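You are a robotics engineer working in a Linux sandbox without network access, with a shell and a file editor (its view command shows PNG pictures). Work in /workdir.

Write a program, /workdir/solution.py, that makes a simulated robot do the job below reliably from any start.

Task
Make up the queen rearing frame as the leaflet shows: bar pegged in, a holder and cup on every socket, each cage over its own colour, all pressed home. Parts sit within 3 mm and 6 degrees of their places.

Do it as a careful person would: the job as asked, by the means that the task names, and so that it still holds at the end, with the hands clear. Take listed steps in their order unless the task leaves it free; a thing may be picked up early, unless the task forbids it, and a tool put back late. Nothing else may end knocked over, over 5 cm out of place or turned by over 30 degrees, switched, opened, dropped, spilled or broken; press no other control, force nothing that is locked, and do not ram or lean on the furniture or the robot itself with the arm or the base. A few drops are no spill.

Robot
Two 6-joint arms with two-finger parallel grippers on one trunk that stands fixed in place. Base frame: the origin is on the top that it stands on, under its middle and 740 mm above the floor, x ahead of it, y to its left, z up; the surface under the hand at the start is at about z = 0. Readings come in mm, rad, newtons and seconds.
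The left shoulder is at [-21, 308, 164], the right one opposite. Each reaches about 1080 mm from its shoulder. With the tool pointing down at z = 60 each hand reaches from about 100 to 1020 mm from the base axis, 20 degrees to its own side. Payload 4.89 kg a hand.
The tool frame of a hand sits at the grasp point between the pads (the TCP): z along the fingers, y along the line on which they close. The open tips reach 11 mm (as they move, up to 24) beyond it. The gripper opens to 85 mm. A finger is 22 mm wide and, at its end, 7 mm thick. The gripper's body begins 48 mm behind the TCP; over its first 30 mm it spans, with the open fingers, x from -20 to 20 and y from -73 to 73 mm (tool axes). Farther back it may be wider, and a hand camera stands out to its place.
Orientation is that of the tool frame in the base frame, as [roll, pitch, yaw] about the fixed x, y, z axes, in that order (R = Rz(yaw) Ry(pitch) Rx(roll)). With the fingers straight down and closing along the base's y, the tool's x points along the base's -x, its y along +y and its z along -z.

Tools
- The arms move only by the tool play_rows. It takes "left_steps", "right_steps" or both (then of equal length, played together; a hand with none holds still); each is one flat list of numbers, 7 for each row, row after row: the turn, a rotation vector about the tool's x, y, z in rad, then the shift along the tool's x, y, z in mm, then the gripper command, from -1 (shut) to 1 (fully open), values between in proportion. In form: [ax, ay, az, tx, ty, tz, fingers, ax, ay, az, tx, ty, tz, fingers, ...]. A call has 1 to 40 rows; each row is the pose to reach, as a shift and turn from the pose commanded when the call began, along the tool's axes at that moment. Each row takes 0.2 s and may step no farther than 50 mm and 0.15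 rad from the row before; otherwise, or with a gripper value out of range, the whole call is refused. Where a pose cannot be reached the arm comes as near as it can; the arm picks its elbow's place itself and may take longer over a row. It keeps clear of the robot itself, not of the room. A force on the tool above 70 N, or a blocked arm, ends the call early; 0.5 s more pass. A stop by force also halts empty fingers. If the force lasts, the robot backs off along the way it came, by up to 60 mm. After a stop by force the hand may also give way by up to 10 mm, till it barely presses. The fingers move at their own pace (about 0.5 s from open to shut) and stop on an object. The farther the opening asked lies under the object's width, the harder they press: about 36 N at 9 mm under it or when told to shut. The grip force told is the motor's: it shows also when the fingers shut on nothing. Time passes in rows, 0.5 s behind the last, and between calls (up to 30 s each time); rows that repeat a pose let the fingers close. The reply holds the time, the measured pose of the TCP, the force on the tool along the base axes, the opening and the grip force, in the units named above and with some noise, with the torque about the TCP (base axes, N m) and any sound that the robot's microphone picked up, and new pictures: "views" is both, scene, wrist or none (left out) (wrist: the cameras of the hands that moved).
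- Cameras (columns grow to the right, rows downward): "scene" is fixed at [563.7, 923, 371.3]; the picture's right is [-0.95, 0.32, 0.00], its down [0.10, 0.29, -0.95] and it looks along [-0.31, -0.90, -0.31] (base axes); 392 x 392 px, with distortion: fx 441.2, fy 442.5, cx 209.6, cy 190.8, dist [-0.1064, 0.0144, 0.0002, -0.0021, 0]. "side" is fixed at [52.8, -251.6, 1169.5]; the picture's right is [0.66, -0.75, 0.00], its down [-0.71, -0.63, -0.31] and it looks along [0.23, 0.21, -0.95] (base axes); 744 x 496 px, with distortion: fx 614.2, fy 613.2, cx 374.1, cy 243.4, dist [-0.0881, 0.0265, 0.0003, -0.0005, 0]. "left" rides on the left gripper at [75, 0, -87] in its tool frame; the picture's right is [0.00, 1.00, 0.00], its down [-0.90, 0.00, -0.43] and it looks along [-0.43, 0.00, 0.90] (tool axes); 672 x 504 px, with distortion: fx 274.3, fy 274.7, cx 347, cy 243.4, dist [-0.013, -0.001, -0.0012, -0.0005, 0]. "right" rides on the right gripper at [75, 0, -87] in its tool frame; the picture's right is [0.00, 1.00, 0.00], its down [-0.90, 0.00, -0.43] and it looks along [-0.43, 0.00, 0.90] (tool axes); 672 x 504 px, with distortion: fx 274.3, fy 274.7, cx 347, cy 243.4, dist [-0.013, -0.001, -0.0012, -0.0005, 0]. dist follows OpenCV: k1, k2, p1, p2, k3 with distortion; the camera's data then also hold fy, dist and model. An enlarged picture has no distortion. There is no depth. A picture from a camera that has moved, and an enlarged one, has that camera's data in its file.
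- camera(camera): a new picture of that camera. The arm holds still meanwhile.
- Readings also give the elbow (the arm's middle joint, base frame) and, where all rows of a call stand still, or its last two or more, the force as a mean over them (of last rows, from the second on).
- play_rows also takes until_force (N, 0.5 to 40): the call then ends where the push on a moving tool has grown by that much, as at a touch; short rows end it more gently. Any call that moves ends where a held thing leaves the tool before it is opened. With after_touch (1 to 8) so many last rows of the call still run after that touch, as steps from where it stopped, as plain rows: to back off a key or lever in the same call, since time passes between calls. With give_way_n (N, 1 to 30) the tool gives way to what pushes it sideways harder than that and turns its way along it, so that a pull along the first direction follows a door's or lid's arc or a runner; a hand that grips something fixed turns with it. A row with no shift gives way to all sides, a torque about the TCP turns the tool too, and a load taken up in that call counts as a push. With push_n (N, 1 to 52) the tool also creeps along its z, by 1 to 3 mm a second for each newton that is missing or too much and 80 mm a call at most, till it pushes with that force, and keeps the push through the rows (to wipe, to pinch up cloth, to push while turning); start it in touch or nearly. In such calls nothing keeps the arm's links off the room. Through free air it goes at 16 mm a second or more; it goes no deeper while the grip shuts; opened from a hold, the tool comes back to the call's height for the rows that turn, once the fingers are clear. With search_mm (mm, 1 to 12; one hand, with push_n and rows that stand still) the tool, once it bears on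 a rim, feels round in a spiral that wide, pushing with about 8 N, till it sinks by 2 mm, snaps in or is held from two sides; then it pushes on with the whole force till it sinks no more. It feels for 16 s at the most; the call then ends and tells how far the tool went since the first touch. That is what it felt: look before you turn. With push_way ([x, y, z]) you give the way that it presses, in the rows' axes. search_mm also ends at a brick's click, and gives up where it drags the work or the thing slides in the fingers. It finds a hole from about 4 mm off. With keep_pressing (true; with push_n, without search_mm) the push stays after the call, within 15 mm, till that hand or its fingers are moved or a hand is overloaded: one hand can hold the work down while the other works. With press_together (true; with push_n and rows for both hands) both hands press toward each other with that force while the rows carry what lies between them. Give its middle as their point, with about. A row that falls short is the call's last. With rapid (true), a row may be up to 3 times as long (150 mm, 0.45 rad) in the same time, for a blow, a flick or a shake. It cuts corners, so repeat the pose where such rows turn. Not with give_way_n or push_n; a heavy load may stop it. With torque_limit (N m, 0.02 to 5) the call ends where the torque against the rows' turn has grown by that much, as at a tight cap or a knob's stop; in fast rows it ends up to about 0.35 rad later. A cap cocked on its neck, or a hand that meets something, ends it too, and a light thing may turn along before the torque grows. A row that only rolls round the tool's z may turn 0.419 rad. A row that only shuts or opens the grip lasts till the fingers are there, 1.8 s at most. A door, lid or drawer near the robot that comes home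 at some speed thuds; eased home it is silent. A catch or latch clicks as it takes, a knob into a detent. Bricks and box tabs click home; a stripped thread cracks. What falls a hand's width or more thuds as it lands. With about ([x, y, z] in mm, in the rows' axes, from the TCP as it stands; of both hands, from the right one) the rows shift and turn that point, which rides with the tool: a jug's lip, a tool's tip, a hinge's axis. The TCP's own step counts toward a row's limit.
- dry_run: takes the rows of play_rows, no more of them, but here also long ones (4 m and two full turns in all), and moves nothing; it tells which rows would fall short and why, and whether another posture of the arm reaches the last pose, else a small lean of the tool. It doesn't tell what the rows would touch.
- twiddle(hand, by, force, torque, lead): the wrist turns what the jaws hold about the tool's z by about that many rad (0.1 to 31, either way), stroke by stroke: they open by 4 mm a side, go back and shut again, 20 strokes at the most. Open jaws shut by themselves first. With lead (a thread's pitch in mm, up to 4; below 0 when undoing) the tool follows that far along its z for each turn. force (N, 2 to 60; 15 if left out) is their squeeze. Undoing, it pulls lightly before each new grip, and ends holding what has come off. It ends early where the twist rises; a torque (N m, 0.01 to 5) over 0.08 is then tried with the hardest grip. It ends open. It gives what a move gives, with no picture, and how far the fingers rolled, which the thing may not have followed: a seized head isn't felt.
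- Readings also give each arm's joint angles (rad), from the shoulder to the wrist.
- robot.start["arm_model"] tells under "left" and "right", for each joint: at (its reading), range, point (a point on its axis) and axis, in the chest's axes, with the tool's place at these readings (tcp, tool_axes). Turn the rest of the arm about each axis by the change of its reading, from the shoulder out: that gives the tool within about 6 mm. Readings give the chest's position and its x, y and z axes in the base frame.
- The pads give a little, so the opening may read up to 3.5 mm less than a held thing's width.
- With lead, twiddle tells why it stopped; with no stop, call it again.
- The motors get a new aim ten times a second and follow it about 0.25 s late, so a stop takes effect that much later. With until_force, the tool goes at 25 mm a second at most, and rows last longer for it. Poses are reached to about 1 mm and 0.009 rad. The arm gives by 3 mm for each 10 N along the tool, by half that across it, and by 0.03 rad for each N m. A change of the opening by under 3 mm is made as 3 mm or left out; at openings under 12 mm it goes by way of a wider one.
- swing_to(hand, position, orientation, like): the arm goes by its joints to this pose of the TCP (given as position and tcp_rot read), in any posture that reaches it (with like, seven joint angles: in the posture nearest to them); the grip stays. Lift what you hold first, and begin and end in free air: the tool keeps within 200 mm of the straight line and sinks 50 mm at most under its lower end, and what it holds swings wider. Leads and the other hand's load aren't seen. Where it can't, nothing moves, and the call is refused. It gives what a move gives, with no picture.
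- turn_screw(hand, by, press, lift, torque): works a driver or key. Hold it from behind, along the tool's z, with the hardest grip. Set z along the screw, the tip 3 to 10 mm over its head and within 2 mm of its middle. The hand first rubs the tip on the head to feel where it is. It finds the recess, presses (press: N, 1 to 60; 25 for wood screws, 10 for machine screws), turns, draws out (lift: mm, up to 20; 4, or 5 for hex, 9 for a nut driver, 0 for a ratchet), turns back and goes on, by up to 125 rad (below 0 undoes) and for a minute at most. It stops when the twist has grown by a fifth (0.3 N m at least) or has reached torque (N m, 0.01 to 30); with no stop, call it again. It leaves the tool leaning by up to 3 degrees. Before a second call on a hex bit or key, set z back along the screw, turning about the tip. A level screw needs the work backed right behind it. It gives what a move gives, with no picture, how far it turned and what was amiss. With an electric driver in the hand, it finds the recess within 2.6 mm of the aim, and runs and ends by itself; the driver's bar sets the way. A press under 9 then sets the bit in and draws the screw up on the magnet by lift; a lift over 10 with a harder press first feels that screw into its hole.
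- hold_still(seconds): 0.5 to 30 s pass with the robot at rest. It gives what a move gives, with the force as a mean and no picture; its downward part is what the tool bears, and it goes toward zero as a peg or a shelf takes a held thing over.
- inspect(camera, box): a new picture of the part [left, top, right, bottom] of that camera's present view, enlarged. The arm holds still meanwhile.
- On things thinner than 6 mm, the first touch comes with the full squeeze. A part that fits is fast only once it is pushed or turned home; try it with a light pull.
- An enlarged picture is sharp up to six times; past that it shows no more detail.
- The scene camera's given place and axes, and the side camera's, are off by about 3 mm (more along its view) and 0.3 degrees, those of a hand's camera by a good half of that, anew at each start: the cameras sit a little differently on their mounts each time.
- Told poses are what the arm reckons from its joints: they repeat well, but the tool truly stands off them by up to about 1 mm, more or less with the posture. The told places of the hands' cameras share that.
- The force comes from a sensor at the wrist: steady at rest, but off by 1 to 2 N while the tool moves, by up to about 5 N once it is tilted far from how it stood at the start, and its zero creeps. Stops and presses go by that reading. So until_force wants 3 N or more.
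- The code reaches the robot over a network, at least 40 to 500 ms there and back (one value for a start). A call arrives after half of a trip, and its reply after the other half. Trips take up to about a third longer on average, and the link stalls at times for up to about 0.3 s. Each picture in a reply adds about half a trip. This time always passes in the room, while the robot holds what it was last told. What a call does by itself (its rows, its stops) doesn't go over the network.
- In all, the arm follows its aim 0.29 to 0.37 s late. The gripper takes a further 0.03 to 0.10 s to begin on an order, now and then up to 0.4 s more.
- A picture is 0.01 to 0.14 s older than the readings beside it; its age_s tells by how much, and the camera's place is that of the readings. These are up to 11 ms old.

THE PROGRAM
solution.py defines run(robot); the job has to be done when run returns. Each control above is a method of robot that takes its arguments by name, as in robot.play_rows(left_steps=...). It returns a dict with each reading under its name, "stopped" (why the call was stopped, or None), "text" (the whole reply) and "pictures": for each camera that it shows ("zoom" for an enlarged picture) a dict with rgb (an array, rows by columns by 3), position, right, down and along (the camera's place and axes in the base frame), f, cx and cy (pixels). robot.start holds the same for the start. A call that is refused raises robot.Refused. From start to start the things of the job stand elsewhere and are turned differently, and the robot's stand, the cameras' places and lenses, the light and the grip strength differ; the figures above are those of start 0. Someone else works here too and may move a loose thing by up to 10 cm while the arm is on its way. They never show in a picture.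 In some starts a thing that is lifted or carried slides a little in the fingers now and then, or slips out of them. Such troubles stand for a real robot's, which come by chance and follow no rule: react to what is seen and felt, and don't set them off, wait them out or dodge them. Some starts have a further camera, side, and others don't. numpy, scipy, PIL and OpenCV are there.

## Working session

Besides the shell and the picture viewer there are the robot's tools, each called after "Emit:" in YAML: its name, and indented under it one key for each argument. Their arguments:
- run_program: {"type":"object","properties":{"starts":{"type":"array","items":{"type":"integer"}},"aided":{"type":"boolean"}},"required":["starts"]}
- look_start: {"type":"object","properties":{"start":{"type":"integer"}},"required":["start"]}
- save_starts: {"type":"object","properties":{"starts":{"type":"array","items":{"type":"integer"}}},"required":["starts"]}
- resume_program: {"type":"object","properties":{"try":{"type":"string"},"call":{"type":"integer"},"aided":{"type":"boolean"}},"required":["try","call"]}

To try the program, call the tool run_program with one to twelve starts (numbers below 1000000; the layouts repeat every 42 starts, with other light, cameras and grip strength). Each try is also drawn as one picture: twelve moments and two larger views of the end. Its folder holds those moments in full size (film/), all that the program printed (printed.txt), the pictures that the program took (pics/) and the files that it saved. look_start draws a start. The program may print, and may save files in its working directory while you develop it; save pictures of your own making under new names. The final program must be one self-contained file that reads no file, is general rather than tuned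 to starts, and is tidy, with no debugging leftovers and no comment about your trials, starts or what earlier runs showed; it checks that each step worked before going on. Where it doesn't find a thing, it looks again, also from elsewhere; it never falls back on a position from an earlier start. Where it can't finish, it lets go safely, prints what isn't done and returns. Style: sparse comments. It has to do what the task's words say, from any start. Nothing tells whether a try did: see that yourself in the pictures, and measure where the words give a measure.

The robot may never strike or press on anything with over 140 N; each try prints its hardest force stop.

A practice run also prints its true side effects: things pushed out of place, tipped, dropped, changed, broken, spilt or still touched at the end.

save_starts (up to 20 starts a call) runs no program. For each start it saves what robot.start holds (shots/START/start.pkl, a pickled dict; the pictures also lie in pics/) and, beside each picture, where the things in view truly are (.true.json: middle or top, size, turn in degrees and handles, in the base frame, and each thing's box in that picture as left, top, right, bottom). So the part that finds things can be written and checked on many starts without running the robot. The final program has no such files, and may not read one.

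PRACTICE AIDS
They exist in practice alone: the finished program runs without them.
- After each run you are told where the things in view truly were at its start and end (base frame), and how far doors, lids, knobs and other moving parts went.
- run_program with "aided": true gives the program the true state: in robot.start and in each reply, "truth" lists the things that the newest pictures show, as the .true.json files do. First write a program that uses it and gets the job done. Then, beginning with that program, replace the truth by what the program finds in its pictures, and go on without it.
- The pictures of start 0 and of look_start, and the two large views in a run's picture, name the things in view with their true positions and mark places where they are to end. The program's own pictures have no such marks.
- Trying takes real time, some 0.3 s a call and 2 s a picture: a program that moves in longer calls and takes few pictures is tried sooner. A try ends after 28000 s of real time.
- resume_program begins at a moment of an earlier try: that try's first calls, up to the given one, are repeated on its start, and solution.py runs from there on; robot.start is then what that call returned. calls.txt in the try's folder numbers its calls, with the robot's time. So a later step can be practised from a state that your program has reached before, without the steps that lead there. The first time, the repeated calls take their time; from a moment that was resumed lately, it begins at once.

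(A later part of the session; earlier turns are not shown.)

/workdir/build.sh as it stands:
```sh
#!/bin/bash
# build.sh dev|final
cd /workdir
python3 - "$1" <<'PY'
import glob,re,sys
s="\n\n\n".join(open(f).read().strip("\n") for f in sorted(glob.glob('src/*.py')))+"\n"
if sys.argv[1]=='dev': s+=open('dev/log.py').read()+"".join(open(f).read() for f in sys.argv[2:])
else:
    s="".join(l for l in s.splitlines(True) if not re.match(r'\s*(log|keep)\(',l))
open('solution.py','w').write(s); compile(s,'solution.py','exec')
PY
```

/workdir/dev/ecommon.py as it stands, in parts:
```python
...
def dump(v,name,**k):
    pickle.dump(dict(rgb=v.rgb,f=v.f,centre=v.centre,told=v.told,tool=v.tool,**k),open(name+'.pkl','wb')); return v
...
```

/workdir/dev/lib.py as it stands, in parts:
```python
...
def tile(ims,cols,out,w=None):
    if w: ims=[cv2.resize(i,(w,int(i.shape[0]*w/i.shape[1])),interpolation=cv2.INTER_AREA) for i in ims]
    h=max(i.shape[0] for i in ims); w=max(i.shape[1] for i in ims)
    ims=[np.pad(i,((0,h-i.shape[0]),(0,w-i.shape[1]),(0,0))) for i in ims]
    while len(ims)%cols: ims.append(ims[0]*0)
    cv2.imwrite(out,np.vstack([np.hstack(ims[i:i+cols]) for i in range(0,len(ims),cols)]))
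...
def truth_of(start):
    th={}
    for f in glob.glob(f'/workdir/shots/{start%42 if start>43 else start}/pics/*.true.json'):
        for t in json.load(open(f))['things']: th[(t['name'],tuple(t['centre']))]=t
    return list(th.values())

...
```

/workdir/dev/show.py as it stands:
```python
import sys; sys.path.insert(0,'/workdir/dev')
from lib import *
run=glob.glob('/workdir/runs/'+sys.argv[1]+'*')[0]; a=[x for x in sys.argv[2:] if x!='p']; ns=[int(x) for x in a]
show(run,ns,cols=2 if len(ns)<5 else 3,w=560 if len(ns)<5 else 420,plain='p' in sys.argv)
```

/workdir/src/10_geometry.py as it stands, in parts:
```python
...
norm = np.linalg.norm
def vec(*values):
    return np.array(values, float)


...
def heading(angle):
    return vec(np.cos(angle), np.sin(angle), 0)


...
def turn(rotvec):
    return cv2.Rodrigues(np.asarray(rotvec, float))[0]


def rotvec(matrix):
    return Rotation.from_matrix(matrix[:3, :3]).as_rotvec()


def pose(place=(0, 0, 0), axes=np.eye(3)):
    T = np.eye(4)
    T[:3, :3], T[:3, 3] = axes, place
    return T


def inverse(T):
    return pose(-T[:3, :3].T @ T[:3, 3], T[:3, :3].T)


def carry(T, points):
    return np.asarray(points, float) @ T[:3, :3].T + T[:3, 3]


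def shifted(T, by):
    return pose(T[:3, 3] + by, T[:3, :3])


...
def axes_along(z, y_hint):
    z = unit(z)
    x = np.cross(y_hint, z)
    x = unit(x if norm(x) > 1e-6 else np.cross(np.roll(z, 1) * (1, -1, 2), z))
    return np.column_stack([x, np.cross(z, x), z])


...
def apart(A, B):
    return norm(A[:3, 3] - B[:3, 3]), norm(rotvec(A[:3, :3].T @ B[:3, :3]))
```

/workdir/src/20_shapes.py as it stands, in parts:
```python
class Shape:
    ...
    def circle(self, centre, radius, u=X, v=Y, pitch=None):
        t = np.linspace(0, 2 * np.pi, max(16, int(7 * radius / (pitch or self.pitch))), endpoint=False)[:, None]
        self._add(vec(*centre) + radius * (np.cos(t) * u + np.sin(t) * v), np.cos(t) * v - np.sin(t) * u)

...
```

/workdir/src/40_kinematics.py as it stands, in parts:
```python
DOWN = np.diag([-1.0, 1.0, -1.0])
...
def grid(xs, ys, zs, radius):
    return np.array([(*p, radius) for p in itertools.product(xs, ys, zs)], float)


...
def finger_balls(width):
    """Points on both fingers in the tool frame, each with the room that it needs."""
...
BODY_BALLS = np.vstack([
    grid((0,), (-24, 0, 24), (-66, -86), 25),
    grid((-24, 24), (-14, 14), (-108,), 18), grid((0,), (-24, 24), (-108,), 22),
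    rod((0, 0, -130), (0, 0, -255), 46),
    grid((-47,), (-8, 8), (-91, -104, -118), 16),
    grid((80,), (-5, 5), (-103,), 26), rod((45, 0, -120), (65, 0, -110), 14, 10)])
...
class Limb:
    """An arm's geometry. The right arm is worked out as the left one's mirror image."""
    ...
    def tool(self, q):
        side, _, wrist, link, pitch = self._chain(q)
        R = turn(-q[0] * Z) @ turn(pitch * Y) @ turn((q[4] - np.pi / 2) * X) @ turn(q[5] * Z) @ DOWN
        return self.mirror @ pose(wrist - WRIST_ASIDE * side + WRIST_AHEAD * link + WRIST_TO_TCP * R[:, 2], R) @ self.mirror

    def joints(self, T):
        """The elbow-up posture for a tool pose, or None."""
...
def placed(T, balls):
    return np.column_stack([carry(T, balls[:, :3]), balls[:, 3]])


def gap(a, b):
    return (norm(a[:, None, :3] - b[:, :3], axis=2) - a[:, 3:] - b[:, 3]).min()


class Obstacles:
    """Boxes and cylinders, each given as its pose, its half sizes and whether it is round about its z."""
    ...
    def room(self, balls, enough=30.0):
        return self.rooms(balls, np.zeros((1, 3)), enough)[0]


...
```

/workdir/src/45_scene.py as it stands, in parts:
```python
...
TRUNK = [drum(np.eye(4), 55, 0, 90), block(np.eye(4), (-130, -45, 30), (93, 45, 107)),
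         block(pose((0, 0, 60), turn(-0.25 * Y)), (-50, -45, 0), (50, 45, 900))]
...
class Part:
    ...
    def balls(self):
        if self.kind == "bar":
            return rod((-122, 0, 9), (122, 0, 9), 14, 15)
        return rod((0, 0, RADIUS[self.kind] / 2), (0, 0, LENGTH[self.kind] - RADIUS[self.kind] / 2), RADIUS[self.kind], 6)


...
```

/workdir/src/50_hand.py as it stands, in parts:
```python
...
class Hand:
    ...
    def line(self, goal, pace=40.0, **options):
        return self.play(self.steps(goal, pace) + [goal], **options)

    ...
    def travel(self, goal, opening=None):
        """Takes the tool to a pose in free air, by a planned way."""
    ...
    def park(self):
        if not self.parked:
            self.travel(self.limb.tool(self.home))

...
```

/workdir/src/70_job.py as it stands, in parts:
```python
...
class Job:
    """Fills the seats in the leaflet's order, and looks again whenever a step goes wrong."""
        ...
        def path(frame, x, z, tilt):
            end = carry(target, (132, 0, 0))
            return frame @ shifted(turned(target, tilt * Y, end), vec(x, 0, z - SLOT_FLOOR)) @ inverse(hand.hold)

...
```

View /workdir/start0/pics/000_side.png

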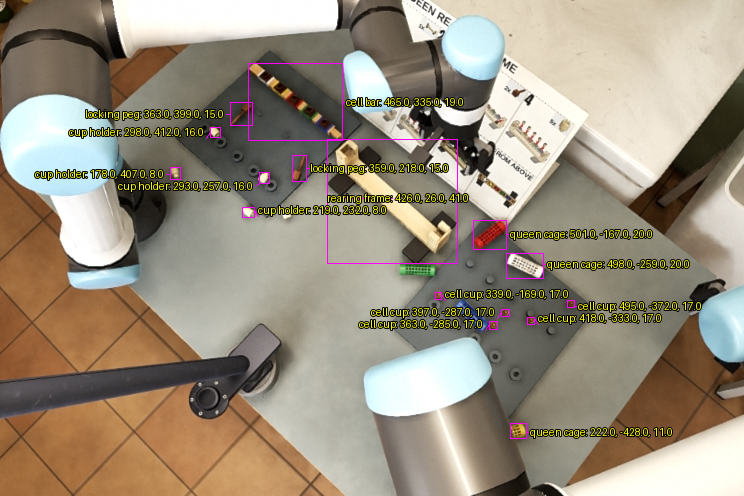

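```bash
cd /workdir && grep -n "SEAT" runs/025_start0/log.txt | cut -c1-80 | tr '\n' ';' | cut -c1-3000; echo; awk '/SEAT the holder on blue/{f=1} f' runs/025_start0/log.txt | cut -c1-200 | head -75; grep -n "view" runs/025_start0/log.txt | sed -n 45,62p
```

```text
91: 279 SEAT the bar 1;126: 370 SEAT the peg at the white end 1;168: 528 SEAT the peg at the white end 2;204: 661 SEAT the peg at the white end 3;243: 815 SEAT the peg at the white end 4;282: 975 SEAT the peg at the white end 5;315:1102 SEAT the peg at the white end 6;354:1246 SEAT the peg at the white end 7;394:1408 SEAT the peg at the white end 8;434:1546 SEAT the peg at the white end 9;476:1708 SEAT the peg at the blue end 1;518:1877 SEAT the peg at the blue end 2;553:2013 SEAT the peg at the blue end 3;594:2175 SEAT the peg at the blue end 4;640:2349 SEAT the peg at the blue end 5;676:2487 SEAT the peg at the blue end 6;715:2633 SEAT the peg at the blue end 7;757:2802 SEAT the peg at the blue end 8;797:2942 SEAT the peg at the blue end 9;840:3090 SEAT the holder on blue 1;869:3167 SEAT the holder on green 1;900:3244 SEAT the holder on red 1;928:3307 SEAT the holder on red 2;957:3386 SEAT the holder on yellow 1;986:3463 SEAT the holder on yellow 2;1004:3513 SEAT the holder on yellow 3;1008:3522 SEAT the holder on yellow 4;1038:3608 SEAT the holder on white 1;1073:3608 SEAT the holder on white 2;1122:3714 SEAT the holder on white 3;1165:3794 SEAT the holder on white 4;1214:3886 SEAT the holder on white 5;1263:3994 SEAT the holder on white 6;1306:4072 SEAT the holder on white 7;1355:4165 SEAT the holder on white 8;1404:4273 SEAT the holder on white 9;1447:4352 SEAT the cup on blue 1;1481:4437 SEAT the cup on green 1;1496:4467 SEAT the cup on green 2;1531:4544 SEAT the cup on red 1;1571:4637 SEAT the cup on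 yellow 1;1607:4720 SEAT the cage on blue 1;1636:4798 SEAT the cage on green 1;1699:4968 SEAT the cage on green 2;1726:5046 SEAT the cage on green 3;1756:5126 SEAT the cage on red 1;1786:5210 SEAT the cage on yellow 1;

3090 SEAT the holder on blue 1
3090     plan cost 13.20
3090    pick holder [270.  167.7   7.6] [-0.9  0.4  0. ] right tool [ 0.7 -0.2 -0.7] hold [ 0.7  0.  -0.7] [-3.7 -0.  33.3] open 9.00 short 0.00
3104         view 788 follow call 1845
3104     follow [-1.   0.1  0.1] 0.30 0.74
3108         view 789 follow call 1847
3108     follow [ 0.  -0.2  0.2] 0.10 0.76
3117     grip [ 0.9 -0.  -0.3] 15.70 [-2.   1.6 -1.1]
3124         view 790 aim call 1855
3124     in hand (array([ 0.3, -0.4,  0.3]), 0.4, 0.67) (array([ 0.2, -0.4,  0.3]), 0.5, 0.67)
3124         view 791 aim call 1856
3124     frame [ 0.2 -0.3 -0.2] -0.12 0.70
3131         view 792 sight_in call 1860
3131     in hand (array([ 0.2,  0.2, -0.4]), -0.2, 0.65) (array([ 0.4,  0.2, -0.6]), -0.2, 0.66)
3131     frame [-0.7  0.  -0.1] 0.06 0.54
3137       push 10.10 [0. 0. 0.] 15.70 
3138       push 7.30 [-0.   0.2  0.7] 15.70 
3140       push 5.00 [-0.5 -0.1  4.2] 15.70 
3142       push 2.30 [0.8 2.  5.4] 15.70 SNAP
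3143       push 1.00 [-0.5 -0.7 10.9] 15.70 SNAP
3145     plug [-0.4  0.4  0.5] 10.86
3151         view 793 press call 1873
3151     frame [ 0.1  0.3 -0.3] -0.02 0.65
3151     stands [-0.5 -0.5  1.3] 0.30 0.75
3158       push 10.80 [0. 0. 0.] 0.00 SNAP
3160       push 7.20 [-0.7 -0.3  0.3] 0.00 SNAP
3162       push 3.70 [-0.8 -0.3  1.7] 0.00 SNAP
3163       push 3.60 [-2.2 -1.4 10.2] 0.00 SNAP
3165     PRESS holder 0.60 10.20 snap
3167 SEAT the holder on green 1
3167     plan cost inf
3167     plan cost inf
3167     plan cost 6.60
3167    pick holder [298.3 412.   16.2] [-0.1 -1.   0. ] left tool [ 0.1  0.7 -0.7] hold [-0.7 -0.  -0.7] [ 5.9  0.  31.2] open 9.00 short 2.00
3179         view 794 follow call 1885
3179     follow [ 1.7 -0.1  0. ] 0.50 0.89
3185         view 795 follow call 1889
3185     follow [ 0.1 -0.2 -0. ] 0.20 0.86
3194     grip [ 0.2  0.  -0.1] 16.10 [-1.8  2.3  0.5]
3200         view 796 aim call 1897
3200     in hand (array([ 0.3, -0.3,  0.1]), 0.1, 0.71) (array([ 0.4, -0.3, -0. ]), 0.0, 0.71)
3200         view 797 aim call 1898
3200     frame [-0.  -0.8 -0.4] 0.32 0.78
3208         view 798 sight_in call 1902
3208     in hand (array([0.3, 0. , 0.2]), -0.2, 0.71) (array([0.3, 0. , 0.1]), -0.4, 0.71)
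3208     frame [-0.2 -0.1 -0.2] -0.15 0.71
3214       push 8.00 [0. 0. 0.] 16.10 
3215       push 5.20 [0.9 1.2 1.5] 16.10 
3217       push 3.20 [-0.3  1.2  6.3] 16.10 
3219       push 1.40 [-1.6  1.3  9.2] 16.10 
3220       push -1.50 [0.9 0.1 8.1] 16.10 SNAP
3222     plug [0.7 0.4 0. ] 8.11
3228         view 799 press call 1915
3228     frame [ 1.2  0.1 -0.3] 0.02 0.75
3228     stands [0.4 0.2 1.3] 1.20 0.81
3235       push 10.60 [0. 0. 0.] 0.00 SNAP
3237       push 6.20 [-0.2 -0.4 -0.3] 0.00 SNAP
3239       push 3.50 [-0.6  0.3  2.5] 0.00 SNAP
3240       push 3.20 [-0.6  1.4 11.2] 0.00 SNAP
3242     PRESS holder 0.20 11.20 snap
3244 SEAT the holder on red 1
3244     plan cost inf
3244     plan cost inf
3244     plan cost inf
3244     plan cost 2.80
3244     plan cost inf
3244     plan cost 2.80
3244     plan cost 11.90
3244    staging to [350.2 272.5  16. ] [-1.  -0.3  0. ]
3244    pick holder [293.5 257.2  16.2] [-1.  -0.2  0. ] left tool [-0. -0. -1.] hold [-0.  1.  0.] [  4.1 -10.5  17.8] open 9.00 short 0.00
3262         view 800 follow call 1927
3262     follow [0.4 1.3 0. ] 0.20 0.98
3268         view 801 follow call 1931
3268     follow [-0.2 -0.3 -0.2] 0.10 0.96
3277     grip [ 0.5  0.  -0.1] 21.30 [-1.5  1.8  0.7]
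83: 269         view 68 look call 136
84: 272         view 69 look call 138
87: 276         view 70 look call 140
88: 279         view 71 look call 142
94: 288         view 72 follow call 145
96: 294         view 73 follow call 149
99: 308         view 74 aim call 157
101: 308         view 75 aim call 158
103: 315         view 76 sight_in call 162
117: 352         view 77 press call 185
129: 373         view 78 follow call 197
131: 379         view 79 follow call 201
134: 392         view 80 aim call 209
136: 392         view 81 aim call 210
138: 398         view 82 sight_in call 214
149: 426         view 83 look call 229
150: 426         view 84 rescan call 230
151: 428         view 85 look call 232
```

```bash
cd /workdir && python3 dev/show.py 025 74 75 76 77 80 81 82 790 791 792 797 798
```

```text
(no output)
```

View /workdir/tmp/a.png

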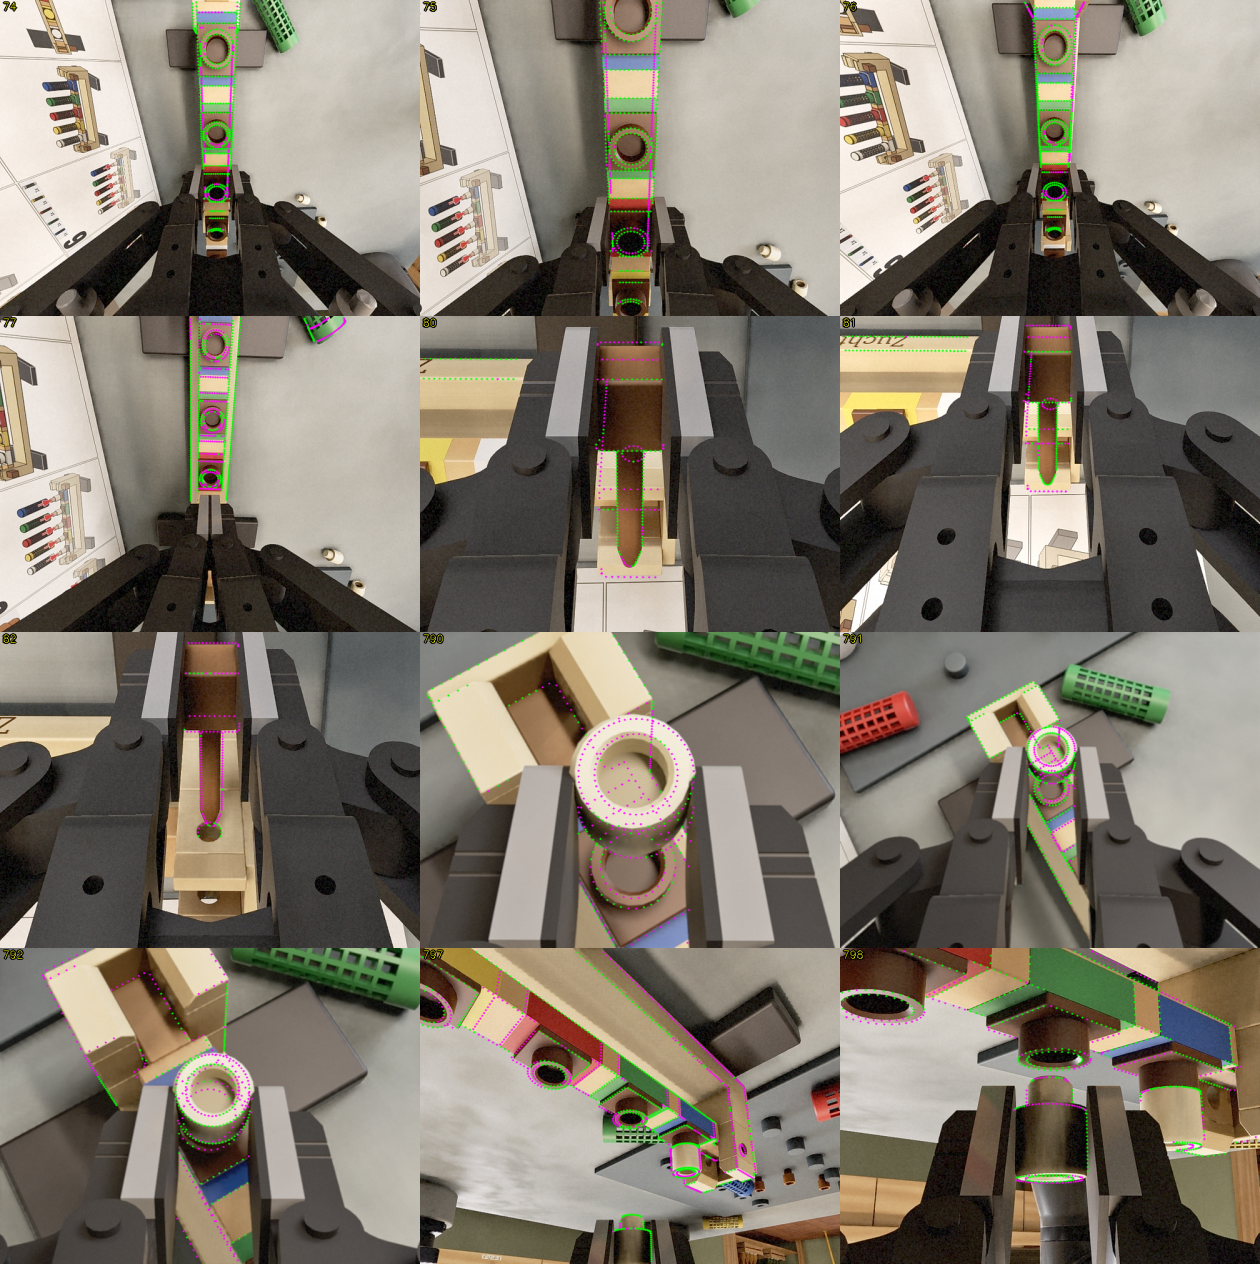

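```bash
cd /workdir && cat tmp/t11.py; cat > tmp/t15.py <<'E'
import sys; sys.path.insert(0,'/workdir/dev')
from lib import *
rows=[]
for s in range(42):
    if s==26: continue
    st=pickle.load(open(f'shots/{s}/start.pkl','rb'))
    feet=[vec(*st['arm_model'][n]['point'][0])+vec(*st['chest position']) for n in('left','right')]
    for t in truth_of(s):
        c=np.array(t['centre']); d=min(norm(c[:2]-f[:2]) for f in feet); dt=norm(c[:2])
        rows.append((d,dt,s,t['name'],c))
rows.sort(key=lambda r:r[0])
for r in rows[:22]: print(round(r[0]),r[2],r[3],r[4])
print('trunk'); rows.sort(key=lambda r:r[1])
for r in rows[:10]: print(round(r[1]),r[2],r[3],r[4])
print([ (s,[t['centre'][:2] for t in truth_of(s) if 'frame' in t['name']][0]) for s in range(42) if s!=26])
E
python3 tmp/t15.py
```

```text
import sys,time; sys.path.insert(0,'dev')
from lib import *
keep=pickle.load(open('tmp/keep.pkl','rb'))
for run in sys.argv[1:]:
    I=pickle.load(open(run+'/info2.pkl','rb')); sc=Scene(); sc.bench=I['bench']; sc.frame=I['frame']; hands=fake_hands(sc)
    sc.parts=[Part('bar',I['bar'])]+[Part(k,T,tint if k=='cage' else None) for r,ns,k,tint,T,q in keep if r==run and q>0.3]; out=[]
    for seat in sc.seats:
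        c=[p for p in sc.loose() if p.kind==seat.kind and p.colour==seat.colour]
        if not c: c=[Part(seat.kind,pose((0,0,-500)))]; sc.parts+=c
        else:
            p=c[0]; t=time.time(); plan=Planner(sc,p).direct(hands,seat); r='d'
            if not plan: plan=Planner(sc,p).staging(hands,seat); r='s' if plan else 'NONE%s%s'%(p.middle.round(),p.T[:3,2].round(1))
            out.append('%s:%s%s%.0f'%(p.kind[:3],r,plan[0].name[0].upper() if plan else '',time.time()-t))
        sc.fill(seat,c[0])
        if seat.kind!='peg' and Planner(sc,c[0]).pressing(hands[0],carry(c[0].T,(0,0,LENGTH.get(seat.kind,22)))) is None: out.append('nopress')
    print(run[-7:],*out,flush=True)
112 20 cup holder [142. 496.   8.]
118 19 cup holder [168. 373.   8.]
119 0 cup holder [178. 407.   8.]
119 6 cup holder [179. 433.   8.]
122 11 cup holder [178. 389.   8.]
123 18 cup holder [174. 466.   8.]
123 36 cup holder [168. 361.   8.]
125 8 cup holder [173. 366.   8.]
125 16 cup holder [168. 357.   8.]
125 39 cup holder [157. 499.   8.]
126 33 cup holder [128. 314.  11.]
127 7 cup holder [186. 435.   8.]
127 22 cup holder [ 85. 295.   8.]
129 7 cup holder [169. 352.   8.]
129 9 cup holder [179. 371.   8.]
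131 40 cup holder [176. 360.   8.]
131 38 cup holder [173. 487.   8.]
132 14 cup holder [192. 415.   8.]
132 32 cup holder [176. 484.   8.]
136 12 cup holder [175. 492.   8.]
136 4 cup holder [176. 491.   8.]
138 3 cup holder [ 96. 287.   8.]
trunk
90 33 cup holder [32. 84.  8.]
143 22 cup holder [118.  80.   8.]
173 27 cup holder [120. 124.   8.]
177 33 cup holder [ 35. 174.   8.]
188 29 cup holder [188.   6.   8.]
189 22 cup holder [165.  93.   8.]
191 3 cup holder [176.  75.   8.]
191 23 cup holder [150. 119.   8.]
194 27 cup holder [179.  75.   8.]
199 13 cup holder [191.  57.   8.]
[(0, [426.0, 26.0]), (1, [303.0, 99.0]), (2, [309.0, 125.0]), (3, [365.0, -65.0]), (4, [346.0, 68.0]), (5, [374.0, 2.0]), (6, [370.0, 124.0]), (7, [370.0, 30.0]), (8, [254.0, -15.0]), (9, [336.0, 10.0]), (10, [328.0, 158.0]), (11, [367.0, 21.0]), (12, [369.0, 121.0]), (13, [379.0, -78.0]), (14, [344.0, 138.0]), (15, [300.0, -67.0]), (16, [309.0, 38.0]), (17, [374.0, 149.0]), (18, [370.0, 130.0]), (19, [371.0, 33.0]), (20, [357.0, 133.0]), (21, [357.0, -69.0]), (22, [347.0, -87.0]), (23, [328.0, -94.0]), (24, [376.0, -79.0]), (25, [317.0, -115.0]), (27, [379.0, -64.0]), (28, [311.0, -58.0]), (29, [320.0, -120.0]), (30, [318.0, 129.0]), (31, [353.0, 23.0]), (32, [348.0, 155.0]), (33, [337.0, -67.0]), (34, [370.0, 130.0]), (35, [308.0, 143.0]), (36, [310.0, 39.0]), (37, [412.0, 138.0]), (38, [355.0, 167.0]), (39, [363.0, 171.0]), (40, [299.0, 80.0]), (41, [310.0, 166.0])]
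```

```bash
cd /workdir && cat > dev/e11.py <<'E'

def run(robot):
    job=Job(robot); L,R=job.hands
    R.park(); L.park()
    rng=np.random.default_rng(1); out=[]
    def test(H,T,tag):
        q=H.limb.joints(T); qh=H.limb.joints(shifted(T,70*Z))
        if q is None or qh is None: return
        back=inverse(H.T); poses=[H.limb.tool(H.q+(qh-H.q)*s) for s in (0.25,0.5,0.75,1)]+[T]
        if any(apart(H.T,P)[1]>3.0 for P in poses): return
        steps=[float(v) for P in poses for v in (*rotvec(back@P),*(back@P)[:3,3],25/42.5-1)]
        try: r=robot.dry_run(**{H.name+'_steps':steps})
        except robot.Refused as e: print('refused',e); return
        out.append((tag,H.name,T,q,{k:v for k,v in r.items() if k!='pictures'}))
    L.travel(pose((380,420,200),DOWN),25)
    while len(out)<330:
        az=rng.uniform(-1.8,0.9); p=vec(*L.foot,rng.uniform(14,24))+rng.uniform(100,140)*heading(az)
        T=pose(p,turn((az+rng.uniform(-1.3,1.3))*Z)@turn(rng.uniform(0.5,1.1)*Y)@DOWN@turn(rng.uniform(-0.3,0.3)*X)); test(L,T,'base')
    L.travel(pose((330,200,200),DOWN),25)
    while len(out)<660:
        az=rng.uniform(0,1.6); p=vec(0,0,rng.uniform(14,24))+rng.uniform(85,190)*heading(az)
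        lean=heading(az+rng.uniform(-1.3,1.3))*np.tan(rng.uniform(0,1.0))
        T=pose(p,axes_along(-Z-lean,heading(rng.uniform(-np.pi,np.pi))))
        if min(placed(T,BODY_BALLS)[:,2]-BODY_BALLS[:,3])>0 and Obstacles(TRUNK).room(placed(T,BODY_BALLS))>-12: test(L,T,'trunk')
    pickle.dump(out,open('dry.pkl','wb'))
    print(out[0][-1]); L.park()
E
./build.sh dev dev/e11.py
```

```text
(no output)
```

Emit:
run_program:
  starts: [33]

```text
start 33: the program ran to its end; ended at 4441 s after 2581 calls; force stops 0; side effects: none; picture: runs/026_start33/film.png
truly, at the start (base frame, mm): rearing frame middle [337.0, -67.0, 41.0], turned -90.0 degrees; cell bar middle [315.0, 374.0, 19.0], turned 2.0 degrees; locking peg middle [399.0, 173.0, 15.0], turned 114.0 degrees; locking peg middle [392.0, 305.0, 15.0], turned -46.0 degrees; cell cup middle [349.0, -544.0, 9.0], turned 128.0 degrees; cell cup middle [324.0, -364.0, 17.0], turned -171.0 degrees; cell cup middle [265.0, -346.0, 17.0], turned 169.0 degrees; cell cup middle [416.0, -455.0, 17.0], turned -51.0 degrees; cell cup middle [303.0, -319.0, 17.0], turned 92.0 degrees; cup holder middle [128.0, 314.0, 11.0], turned 176.0 degrees; queen cage middle [368.0, -374.0, 20.0], turned -143.0 degrees; cup holder middle [44.0, 262.0, 8.0], turned 58.0 degrees; queen cage middle [269.0, -449.0, 20.0], turned -82.0 degrees; cup holder middle [32.0, 84.0, 8.0], turned 133.0 degrees; queen cage middle [406.0, -246.0, 19.0], turned 98.0 degrees; cup holder middle [35.0, 174.0, 8.0], turned 120.0 degrees
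truly, at the end (base frame, mm): rearing frame middle [340.0, -69.0, 41.0], turned -92.0 degrees; cell bar middle [340.0, -69.0, 61.0], turned -92.0 degrees; locking peg middle [336.0, 54.0, 66.0], turned -91.0 degrees; locking peg middle [390.0, 304.0, 15.0], turned -47.0 degrees; cell cup middle [349.0, -544.0, 9.0], turned 128.0 degrees; cell cup middle [339.0, -113.0, 88.0], turned -49.0 degrees; cell cup middle [340.0, -69.0, 88.0], turned -45.0 degrees; cell cup middle [341.0, -26.0, 88.0], turned 115.0 degrees; cell cup middle [338.0, -157.0, 88.0], turned -132.0 degrees; cup holder middle [128.0, 317.0, 11.0], turned 142.0 degrees; queen cage middle [368.0, -374.0, 20.0], turned -143.0 degrees; cup holder middle [340.0, -69.0, 76.0], turned 118.0 degrees; queen cage middle [341.0, -25.0, 99.0], turned -102.0 degrees; cup holder middle [341.0, -25.0, 76.0], turned 85.0 degrees; queen cage middle [340.0, -69.0, 99.0], turned 54.0 degrees; cup holder middle [339.0, -113.0, 76.0], turned 118.0 degrees
the peg at the white end: the peg is not where it was; looking again
the peg at the white end: the frame is not where it was; looking again
the peg at the white end: the frame is not where it was; looking again
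the peg at the white end: the frame is not where it was; looking again
the peg at the white end: the frame is not where it was; looking again
the peg at the white end: the frame is not where it was; looking again
the peg at the blue end: the frame is not where it was; looking again
the peg at the blue end: the frame is not where it was; looking again
the peg at the blue end: the frame is not where it was; looking again
the peg at the blue end: the frame is not where it was; looking again
the peg at the blue end: the frame is not where it was; looking again
the peg at the blue end: the frame is not where it was; looking again
the peg at the blue end: the frame is not where it was; looking again
the peg at the blue end: the frame is not where it was; looking again
the peg at the blue end: the frame is not where it was; looking again
the holder on white: the part lies where the fingers cannot take it; looking again
the holder on white: the part lies where the fingers cannot take it; looking again
the holder on white: the part lies where the fingers cannot take it; looking again
the holder on white: the part lies where the fingers cannot take it; looking again
the holder on white: the part lies where the fingers cannot take it; looking again
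the holder on white: the part lies where the fingers cannot take it; looking again
the holder on white: the part lies where the fingers cannot take it; looking again
the holder on white: the part lies where the fingers cannot take it; looking again
the holder on white: the part lies where the fingers cannot take it; looking again
the cup on green: the cup is not in the fingers; looking again
the cage on blue: the blue cage is not in the fingers; looking again
Not done: the peg at the blue end, the holder on white, the cup on white, the cage on white
```

```bash
cd /workdir && sed -i 's/python3 - "$1" <</python3 - "$@" <</' build.sh && ./build.sh dev dev/e11.py && tail -3 solution.py && L=runs/026_start33/log.txt; grep -v "^ *[0-9]* *view" $L | sed -n '/SEAT the bar/,/SEAT the peg at the white end 2/p' | cut -c1-170 | grep -v "push" ; grep -v "^ *[0-9]* *view" $L | grep -B32 "SEAT the peg at the blue end 1" | cut -c1-170; grep -E "PRESS|cpu|HEARD" $L
```

```text
        if min(placed(T,BODY_BALLS)[:,2]-BODY_BALLS[:,3])>0 and Obstacles(TRUNK).room(placed(T,BODY_BALLS))>-12: test(L,T,'trunk')
    pickle.dump(out,open('dry.pkl','wb'))
    print(out[0][-1]); L.park()
 274 SEAT the bar 1
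 274     plan cost 2.50
 274    pick bar [315.2 373.8  17.7] [0. 0. 1.] left tool [-0. -0. -1.] hold [ 0.  0. -1.] [-2.5 -0.  26.8] open 9.00 short 0
 288     follow [0.1 0.3 0.5] 0.10 0.75
 293     follow [0.2 0.2 0.2] 0.10 0.73
 302     grip [ 0.3  0.  -0.9] 20.00 [ 0.3 -0.4  0.6]
 309     in hand (array([-0.6, -0.4, -0.1]), 0.1, 0.72) (array([-0.6, -0.4, -0.1]), 0.1, 0.72)
 309     frame [ 0.1 -0.  -0. ] -0.02 0.83
 315     in hand (array([ 0.5, -0. ,  0.3]), 0.1, 0.75) (array([ 0.5, -0. ,  0.3]), 0.1, 0.75)
 315     frame [-0.1 -0.2  0. ] 0.01 0.94
 325       bar [ 0.4 -0.1  0. ] [ 0.4  0.8 -0.2]
 329       bar [0.3 3.4 1. ] [-0.4  1.  -0. ]
 332       bar [ 0.1 -0.  -0. ] [-0.1 -1.2 -0.2]
 335       bar [-0.2 -2.4 -0.3] [ 0.2 -0.5  0.4]
 350     frame [ 0.1 -0.   0.1] 0.04 0.98
 350     stands [-0.1 -0.7  3.8] 0.40 0.52
 366     PRESS bar -0.00 12.50 
 368 SEAT the peg at the white end 1
 368     plan cost 1.20
 368    pick peg [398.6 173.1  14.9] [ 0.9  0.4 -0. ] left tool [-0. -0. -1.] hold [ 1.  0. -0.] [-55.5  -0.   19. ] open 9.00 short 0
 377     follow [-0.  -0.6  0. ] 1.50 0.18
 377 SETBACK the peg is not where it was
 385   patch orange [403. 182.] 257 [('cup', 0.28, 0.99), ('peg', 0.66, 0.81)]
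 385      -> peg [395.7 178.9  15. ] [0.9 0.4 0. ]
 394   patch white [469. 172.] 50 [('holder', 0.0, 0.0), ('cage', 0.0, 0.0)]
 394 SEAT the peg at the white end 2
1206   patch white [135. 523.] 186 [('holder', 0.14, 0.47), ('cage', 0.03, 0.28)]
1206 SEAT the peg at the white end 7
1206     plan cost 1.70
1206    pick peg [393.9 180.1  14.6] [0.9 0.4 0. ] left tool [ 0. -0. -1.] hold [1. 0. 0.] [-55.5   0.   20. ] open 9.00 short 0
1222     follow [-0.1  0.1 -0.1] 0.50 0.70
1227     follow [-0.4 -0.2 -0.2] 0.40 0.76
1236     grip [0.3 0.  0. ] 14.10 [ 0.7 -0.9  0.8]
1244     in hand (array([ 0. ,  0.1, -0.2]), 0.0, 0.69) (array([-2.5,  0. ,  4.3]), -2.7, 0.76)
1244     frame [-0.2 -0.  -0. ] -0.07 0.70
1250     in hand (array([0.2, 0.3, 0.1]), -0.1, 0.72) (array([-2. ,  0.3,  4. ]), -2.6, 0.75)
1250     frame [-0.1 -0.  -0. ] 0.04 0.90
1256       push 46.20 [0. 0. 0.] 14.10 
1258       push 42.40 [-0.  -0.  -0.1] 14.10 
1259       push 39.30 [-0.  -0.   0.2] 14.10 
1261       push 35.40 [-0.2  0.   0.1] 14.10 
1263       push 32.20 [-0.2 -0.1  0. ] 14.10 
1264       push 28.60 [-0.3  0.1  0.1] 14.10 
1266       push 25.30 [-0.4  0.2  0.1] 14.10 
1268       push 21.50 [-0.2 -0.1  0. ] 14.10 
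1270       push 18.90 [-0.1  0.1  0. ] 14.10 
1271       push 14.80 [ 0.1  0.3 -0.1] 14.10 
1273       push 10.90 [-0.1  0.1  0.1] 14.10 
1275       push 8.10 [-0.   0.3 -0.1] 14.10 
1276       push 3.90 [ 0.1 -0.1 -0.2] 14.10 
1278       push 0.50 [-0.1 -0.2 -0.1] 14.10 
1280       push 0.50 [-0.1 -0.1  0. ] 14.10 
1281       push -0.30 [-2.5  0.1  0.2] 14.10 
1283     in hand (array([-0.1,  0. , -0.1]), 0.5, 0.39) (array([-2.2, -0.2,  3.8]), -2.7, 0.46)
1283     frame [ 0.1 -0.3 -0. ] -0.04 0.79
1283     peg short -1.24
1289     frame [0.7 0.2 0.2] -0.10 0.96
1289     stands [-0.2  0.5 -0.9] 0.80 0.76
1289 SEAT the peg at the blue end 1
 366     PRESS bar -0.00 12.50 
2649     PRESS holder 0.70 8.80 snap
2721     PRESS holder 0.50 11.80 snap
2799     PRESS holder 0.80 12.20 snap
2935     PRESS holder -0.30 9.60 snap
3721     PRESS cup -1.20 48.70 
3836     PRESS cup -1.30 49.00 
3912     PRESS cup -1.00 49.40 
3999     PRESS cup -1.20 50.50 
4116     PRESS cage 0.10 28.10 snap
4193     PRESS cage 0.50 22.70 snap
4339     PRESS cage 0.30 20.50 snap
4418     PRESS cage 0.10 20.20 snap
4441 cpu 338.12 MB 382
```

Emit:
run_program:
  starts: [33]

```text
start 33: the program ran to its end; ended at 145 s after 667 calls; force stops 0; side effects: none; picture: runs/027_start33/film.png
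truly, at the start (base frame, mm): rearing frame middle [337.0, -67.0, 41.0], turned -90.0 degrees; cell bar middle [315.0, 374.0, 19.0], turned 2.0 degrees; locking peg middle [399.0, 173.0, 15.0], turned 114.0 degrees; locking peg middle [392.0, 305.0, 15.0], turned -46.0 degrees; cell cup middle [349.0, -544.0, 9.0], turned 128.0 degrees; cell cup middle [324.0, -364.0, 17.0], turned -171.0 degrees; cell cup middle [265.0, -346.0, 17.0], turned 169.0 degrees; cell cup middle [416.0, -455.0, 17.0], turned -51.0 degrees; cell cup middle [303.0, -319.0, 17.0], turned 92.0 degrees; cup holder middle [128.0, 314.0, 11.0], turned 176.0 degrees; queen cage middle [368.0, -374.0, 20.0], turned -143.0 degrees; cup holder middle [44.0, 262.0, 8.0], turned 58.0 degrees; queen cage middle [269.0, -449.0, 20.0], turned -82.0 degrees; cup holder middle [32.0, 84.0, 8.0], turned 133.0 degrees; queen cage middle [406.0, -246.0, 19.0], turned 98.0 degrees; cup holder middle [35.0, 174.0, 8.0], turned 120.0 degrees
truly, at the end (base frame, mm): rearing frame middle [337.0, -67.0, 41.0], turned -90.0 degrees; cell bar middle [315.0, 374.0, 19.0], turned 2.0 degrees; locking peg middle [399.0, 173.0, 15.0], turned 114.0 degrees; locking peg middle [392.0, 305.0, 15.0], turned -46.0 degrees; cell cup middle [349.0, -544.0, 9.0], turned 128.0 degrees; cell cup middle [324.0, -364.0, 17.0], turned -171.0 degrees; cell cup middle [265.0, -346.0, 17.0], turned 169.0 degrees; cell cup middle [416.0, -455.0, 17.0], turned -51.0 degrees; cell cup middle [303.0, -319.0, 17.0], turned 92.0 degrees; cup holder middle [128.0, 314.0, 11.0], turned 176.0 degrees; queen cage middle [368.0, -374.0, 20.0], turned -143.0 degrees; cup holder middle [44.0, 262.0, 8.0], turned 58.0 degrees; queen cage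 middle [269.0, -449.0, 20.0], turned -82.0 degrees; cup holder middle [32.0, 84.0, 8.0], turned 133.0 degrees; queen cage middle [406.0, -246.0, 19.0], turned 98.0 degrees; cup holder middle [35.0, 174.0, 8.0], turned 120.0 degrees
{'stopped': None, 'text': "left hand would fall short: row 4, 5 (row 4: the arm would meet the robot's body; short by 59.0 mm and 0.244 rad; no clear posture reaches the last pose from here)", 'left hand would fall short': "row 4, 5 (row 4: the arm would meet the robot's body; short by 59.0 mm and 0.244 rad; no clear posture reaches the last pose from here)"}
```

```bash
cd /workdir && cat > tmp/t16.py <<'E'
import sys,re,collections; sys.path.insert(0,'/workdir/dev')
from lib import *
D=pickle.load(open('runs/027_start33/dry.pkl','rb')); st=pickle.load(open('shots/33/start.pkl','rb'))
limb=Limb(st['arm_model']['left'],vec(*st['chest position'])); TR=Obstacles(TRUNK)
C=collections.Counter(); rows=[]
for tag,n,T,q,r in D:
    t=r.get('left hand would fall short'); why=re.search(r': ([^;]*);',t).group(1) if t else 'ok'; first=t.split(' (')[0] if t else ''
    C[tag,why,first]+=1
    g=[]
    for P in (T,shifted(T,70*Z)):
        q=limb.joints(P); upper,fore,wrist=limb.balls(q); hand=placed(P,BODY_BALLS); fing=placed(P,finger_balls(25))
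        g.append([gap(hand,upper),gap(fing,upper),gap(wrist,upper),gap(hand,fore),TR.room(hand,99),TR.room(fing,99),TR.room(np.vstack([wrist,fore]),99),q[2]*57.3,min(wrist[:,2]-wrist[:,3])])
    rows.append((tag,why,first,np.array(g),T))
for k,v in sorted(C.items()): print(k,v)
pickle.dump(rows,open('tmp/dry_rows.pkl','wb'))
import matplotlib; matplotlib.use('Agg'); import matplotlib.pyplot as plt
f,a=plt.subplots(2,3,figsize=(13,8))
for tag,axs,pairs in (('base',a[0],((0,1),(0,2),(0,7))),('trunk',a[1],((4,5),(4,6),(2,7)))):
    for ax,(i,j) in zip(axs,pairs):
        for t,why,first,g,T in rows:
            if t==tag:
                m=g.min(0); m[7]=g[:,7].max(); ax.plot(m[i],m[j],'.',color='g' if why=='ok' else 'r' if 'body' in why else 'b')
        N='hand-up fing-up wrist-up hand-fore hand-tr fing-tr wr-tr elbow'.split(); ax.set_xlabel(N[i]); ax.set_ylabel(N[j]); ax.grid()
plt.tight_layout(); plt.savefig('tmp/a.png',dpi=80)
E
python3 tmp/t16.py
```

```text
('base', 'ok', '') 55
('base', "the arm would meet the robot's body", 'row 3, 4, 5') 9
('base', "the arm would meet the robot's body", 'row 4') 2
('base', "the arm would meet the robot's body", 'row 4, 5') 202
('base', "the arm would meet the robot's body", 'row 5') 62
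('trunk', 'joint 6 at its end (1 is at the shoulder)', 'row 4, 5') 24
('trunk', 'ok', '') 280
('trunk', "the arm would meet the robot's body", 'row 4') 1
('trunk', "the arm would meet the robot's body", 'row 4, 5') 2
('trunk', "the arm would meet the robot's body", 'row 5') 23Traceback (most recent call last):
  File "/workdir/tmp/t16.py", line 16, in <module>
    import matplotlib; matplotlib.use('Agg'); import matplotlib.pyplot as plt
    ^^^^^^^^^^^^^^^^^
ModuleNotFoundError: No module named 'matplotlib'
```

```bash
cd /workdir && cat > tmp/t17.py <<'E'
import sys; sys.path.insert(0,'/workdir/dev')
from lib import *
rows=pickle.load(open('tmp/dry_rows.pkl','rb'))
N='hand-up fing-up wrist-up hand-fore hand-tr fing-tr wr-tr elbow'.split()
def scat(pts,lab):
    im=np.full((380,420,3),255,'u1'); P=np.array([p[:2] for p in pts]); lo,hi=P.min(0)-2,P.max(0)+2
    f=lambda p:(int(30+380*(p[0]-lo[0])/(hi[0]-lo[0])),int(350-330*(p[1]-lo[1])/(hi[1]-lo[1])))
    for ax in (0,1):
        stp=10 if hi[ax]-lo[ax]<130 else 20
        for v in np.arange(np.ceil(lo[ax]/stp)*stp,hi[ax],stp):
            a,b=lo.copy(),hi.copy(); a[ax]=b[ax]=v; cv2.line(im,f(a),f(b),(225,225,225)); cv2.putText(im,str(int(v)),(f(a)[0]-8,365) if ax==0 else (0,f(a)[1]+4),0,0.35,(0,0,0))
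    for x,y,ok in pts: cv2.circle(im,f((x,y)),2,(0,160,0) if ok else (0,0,255),-1)
    cv2.putText(im,lab,(40,14),0,0.5,(0,0,0)); return im
ims=[]
for tag,pairs in (('base',((0,1),(0,2),(0,7))),('trunk',((4,5),(4,6),(2,7)))):
    for i,j in pairs:
        pts=[]
        for t,why,first,g,T in rows:
            if t!=tag or 'joint' in why: continue
            if why=='ok': pts+=[(g[0,i],g[0,j],1),(g[1,i],g[1,j],1)]
            elif first=='row 5': pts+=[(g[0,i],g[0,j],0),(g[1,i],g[1,j],1)]
            else: pts+=[(g[1,i],g[1,j],0)]
        ims.append(scat(pts,f'{tag} x={N[i]} y={N[j]}'))
tile(ims,3,'tmp/a.png')
E
python3 tmp/t17.py
```

```text
(no output)
```

View /workdir/tmp/a.png

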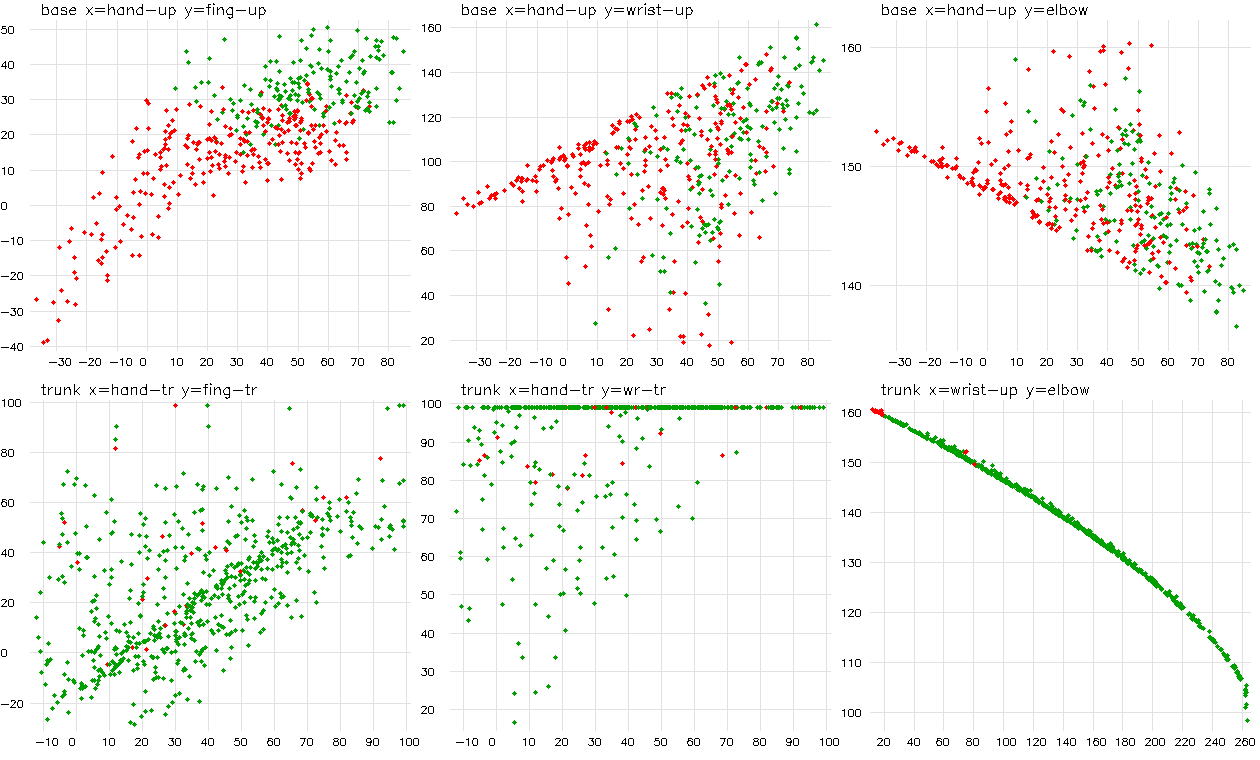

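```bash
cd /workdir && cat > tmp/t18.py <<'E'
import sys; sys.path.insert(0,'/workdir/dev')
from lib import *
rows=pickle.load(open('tmp/dry_rows.pkl','rb')); st=pickle.load(open('shots/33/start.pkl','rb'))
limb=Limb(st['arm_model']['left'],vec(*st['chest position'])); print(limb.shoulder)
S=[]
for t,why,first,g,T in rows:
    if t!='base': continue
    H=shifted(T,70*Z)
    S+=[(T,1),(H,1)] if why=='ok' else [(T,0),(H,1)] if first=='row 5' else [(H,0)]
S=[(T,ok,limb.joints(T)) for T,ok in S]; S=[s for s in S if s[2][2]<np.radians(156)]
ok=np.array([s[1] for s in S]); hi=np.array([s[0][2,3]>50 for s in S])
def best(v,m):
    v,o=v[m],ok[m]; c=[(((v>t)!=o).sum(),t) for t in v]; e,t=min(c); return '%3d/%d thr %.1f (okmin %.1f badmax %.1f)'%(e,len(v),t,v[o==1].min(),v[o==0].max())
for w in (0,25,55,85):
    v=np.array([gap(np.vstack([placed(T,finger_balls(w)),placed(T,BODY_BALLS)]),limb.balls(q)[0]) for T,_,q in S]); print('w',w,best(v,hi),best(v,~hi))
    v=np.array([(norm(placed(T,finger_balls(w))[:,:2]-limb.shoulder[:2],axis=1)-finger_balls(w)[:,3]).min() for T,_,q in S]); print('  radial',best(v,hi),best(v,~hi))
for z in (-40,-20,-10,0,10,20):
    v=np.array([norm(carry(T,(0,0,z))[:2]-limb.shoulder[:2]) for T,_,q in S]); print('z',z,best(v,hi),best(v,~hi))
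im=np.full((700,700,3),255,'u1')
for T,o,q in S:
    p=(T[:2,3]-limb.shoulder[:2]); c=(0,160,0) if o else (0,0,255); 
    if T[2,3]>50: cv2.circle(im,(int(350-p[1]*2.2),int(330-p[0]*2.2)),3,c,-1)
    else: cv2.circle(im,(int(350-p[1]*2.2),int(660-p[0]*2.2)),3,c,-1)
cv2.imwrite('tmp/a.png',im)
E
python3 tmp/t18.py
```

```text
[ 60.  420.1 164. ]
w 0  41/330 thr 31.0 (okmin 13.1 badmax 41.9)  20/99 thr 25.8 (okmin 13.6 badmax 33.2)
  radial  58/330 thr 97.3 (okmin 85.0 badmax 117.8)  18/99 thr 106.4 (okmin 96.2 badmax 115.8)
w 25  34/330 thr 27.0 (okmin 13.1 badmax 34.5)  16/99 thr 21.7 (okmin 13.6 badmax 26.9)
  radial  53/330 thr 91.7 (okmin 77.8 badmax 112.3)  16/99 thr 98.6 (okmin 94.1 badmax 106.6)
w 55  47/330 thr 20.4 (okmin 3.3 badmax 35.4)  21/99 thr 20.6 (okmin 13.5 badmax 29.9)
  radial  66/330 thr 95.2 (okmin 66.0 badmax 109.5)  22/99 thr 96.8 (okmin 90.2 badmax 106.7)
w 85  71/330 thr 15.3 (okmin -3.9 badmax 40.2)  26/99 thr 24.7 (okmin 9.3 badmax 42.4)
  radial  76/330 thr 103.9 (okmin 58.4 badmax 114.2)  26/99 thr 101.7 (okmin 85.3 badmax 118.6)
z -40  54/330 thr 147.3 (okmin 129.3 badmax 158.5)  20/99 thr 160.0 (okmin 148.6 badmax 161.7)
z -20  54/330 thr 134.7 (okmin 124.1 badmax 148.8)  18/99 thr 141.2 (okmin 135.4 badmax 147.9)
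z -10  55/330 thr 126.8 (okmin 118.6 badmax 144.2)  16/99 thr 134.4 (okmin 128.2 badmax 142.5)
z 0  60/330 thr 122.4 (okmin 111.8 badmax 140.0)  16/99 thr 132.2 (okmin 121.0 badmax 137.3)
z 10  67/330 thr 116.9 (okmin 105.0 badmax 136.1)  18/99 thr 122.1 (okmin 113.8 badmax 132.4)
z 20  74/330 thr 112.0 (okmin 98.4 badmax 135.6)  21/99 thr 114.6 (okmin 106.6 badmax 127.6)
```

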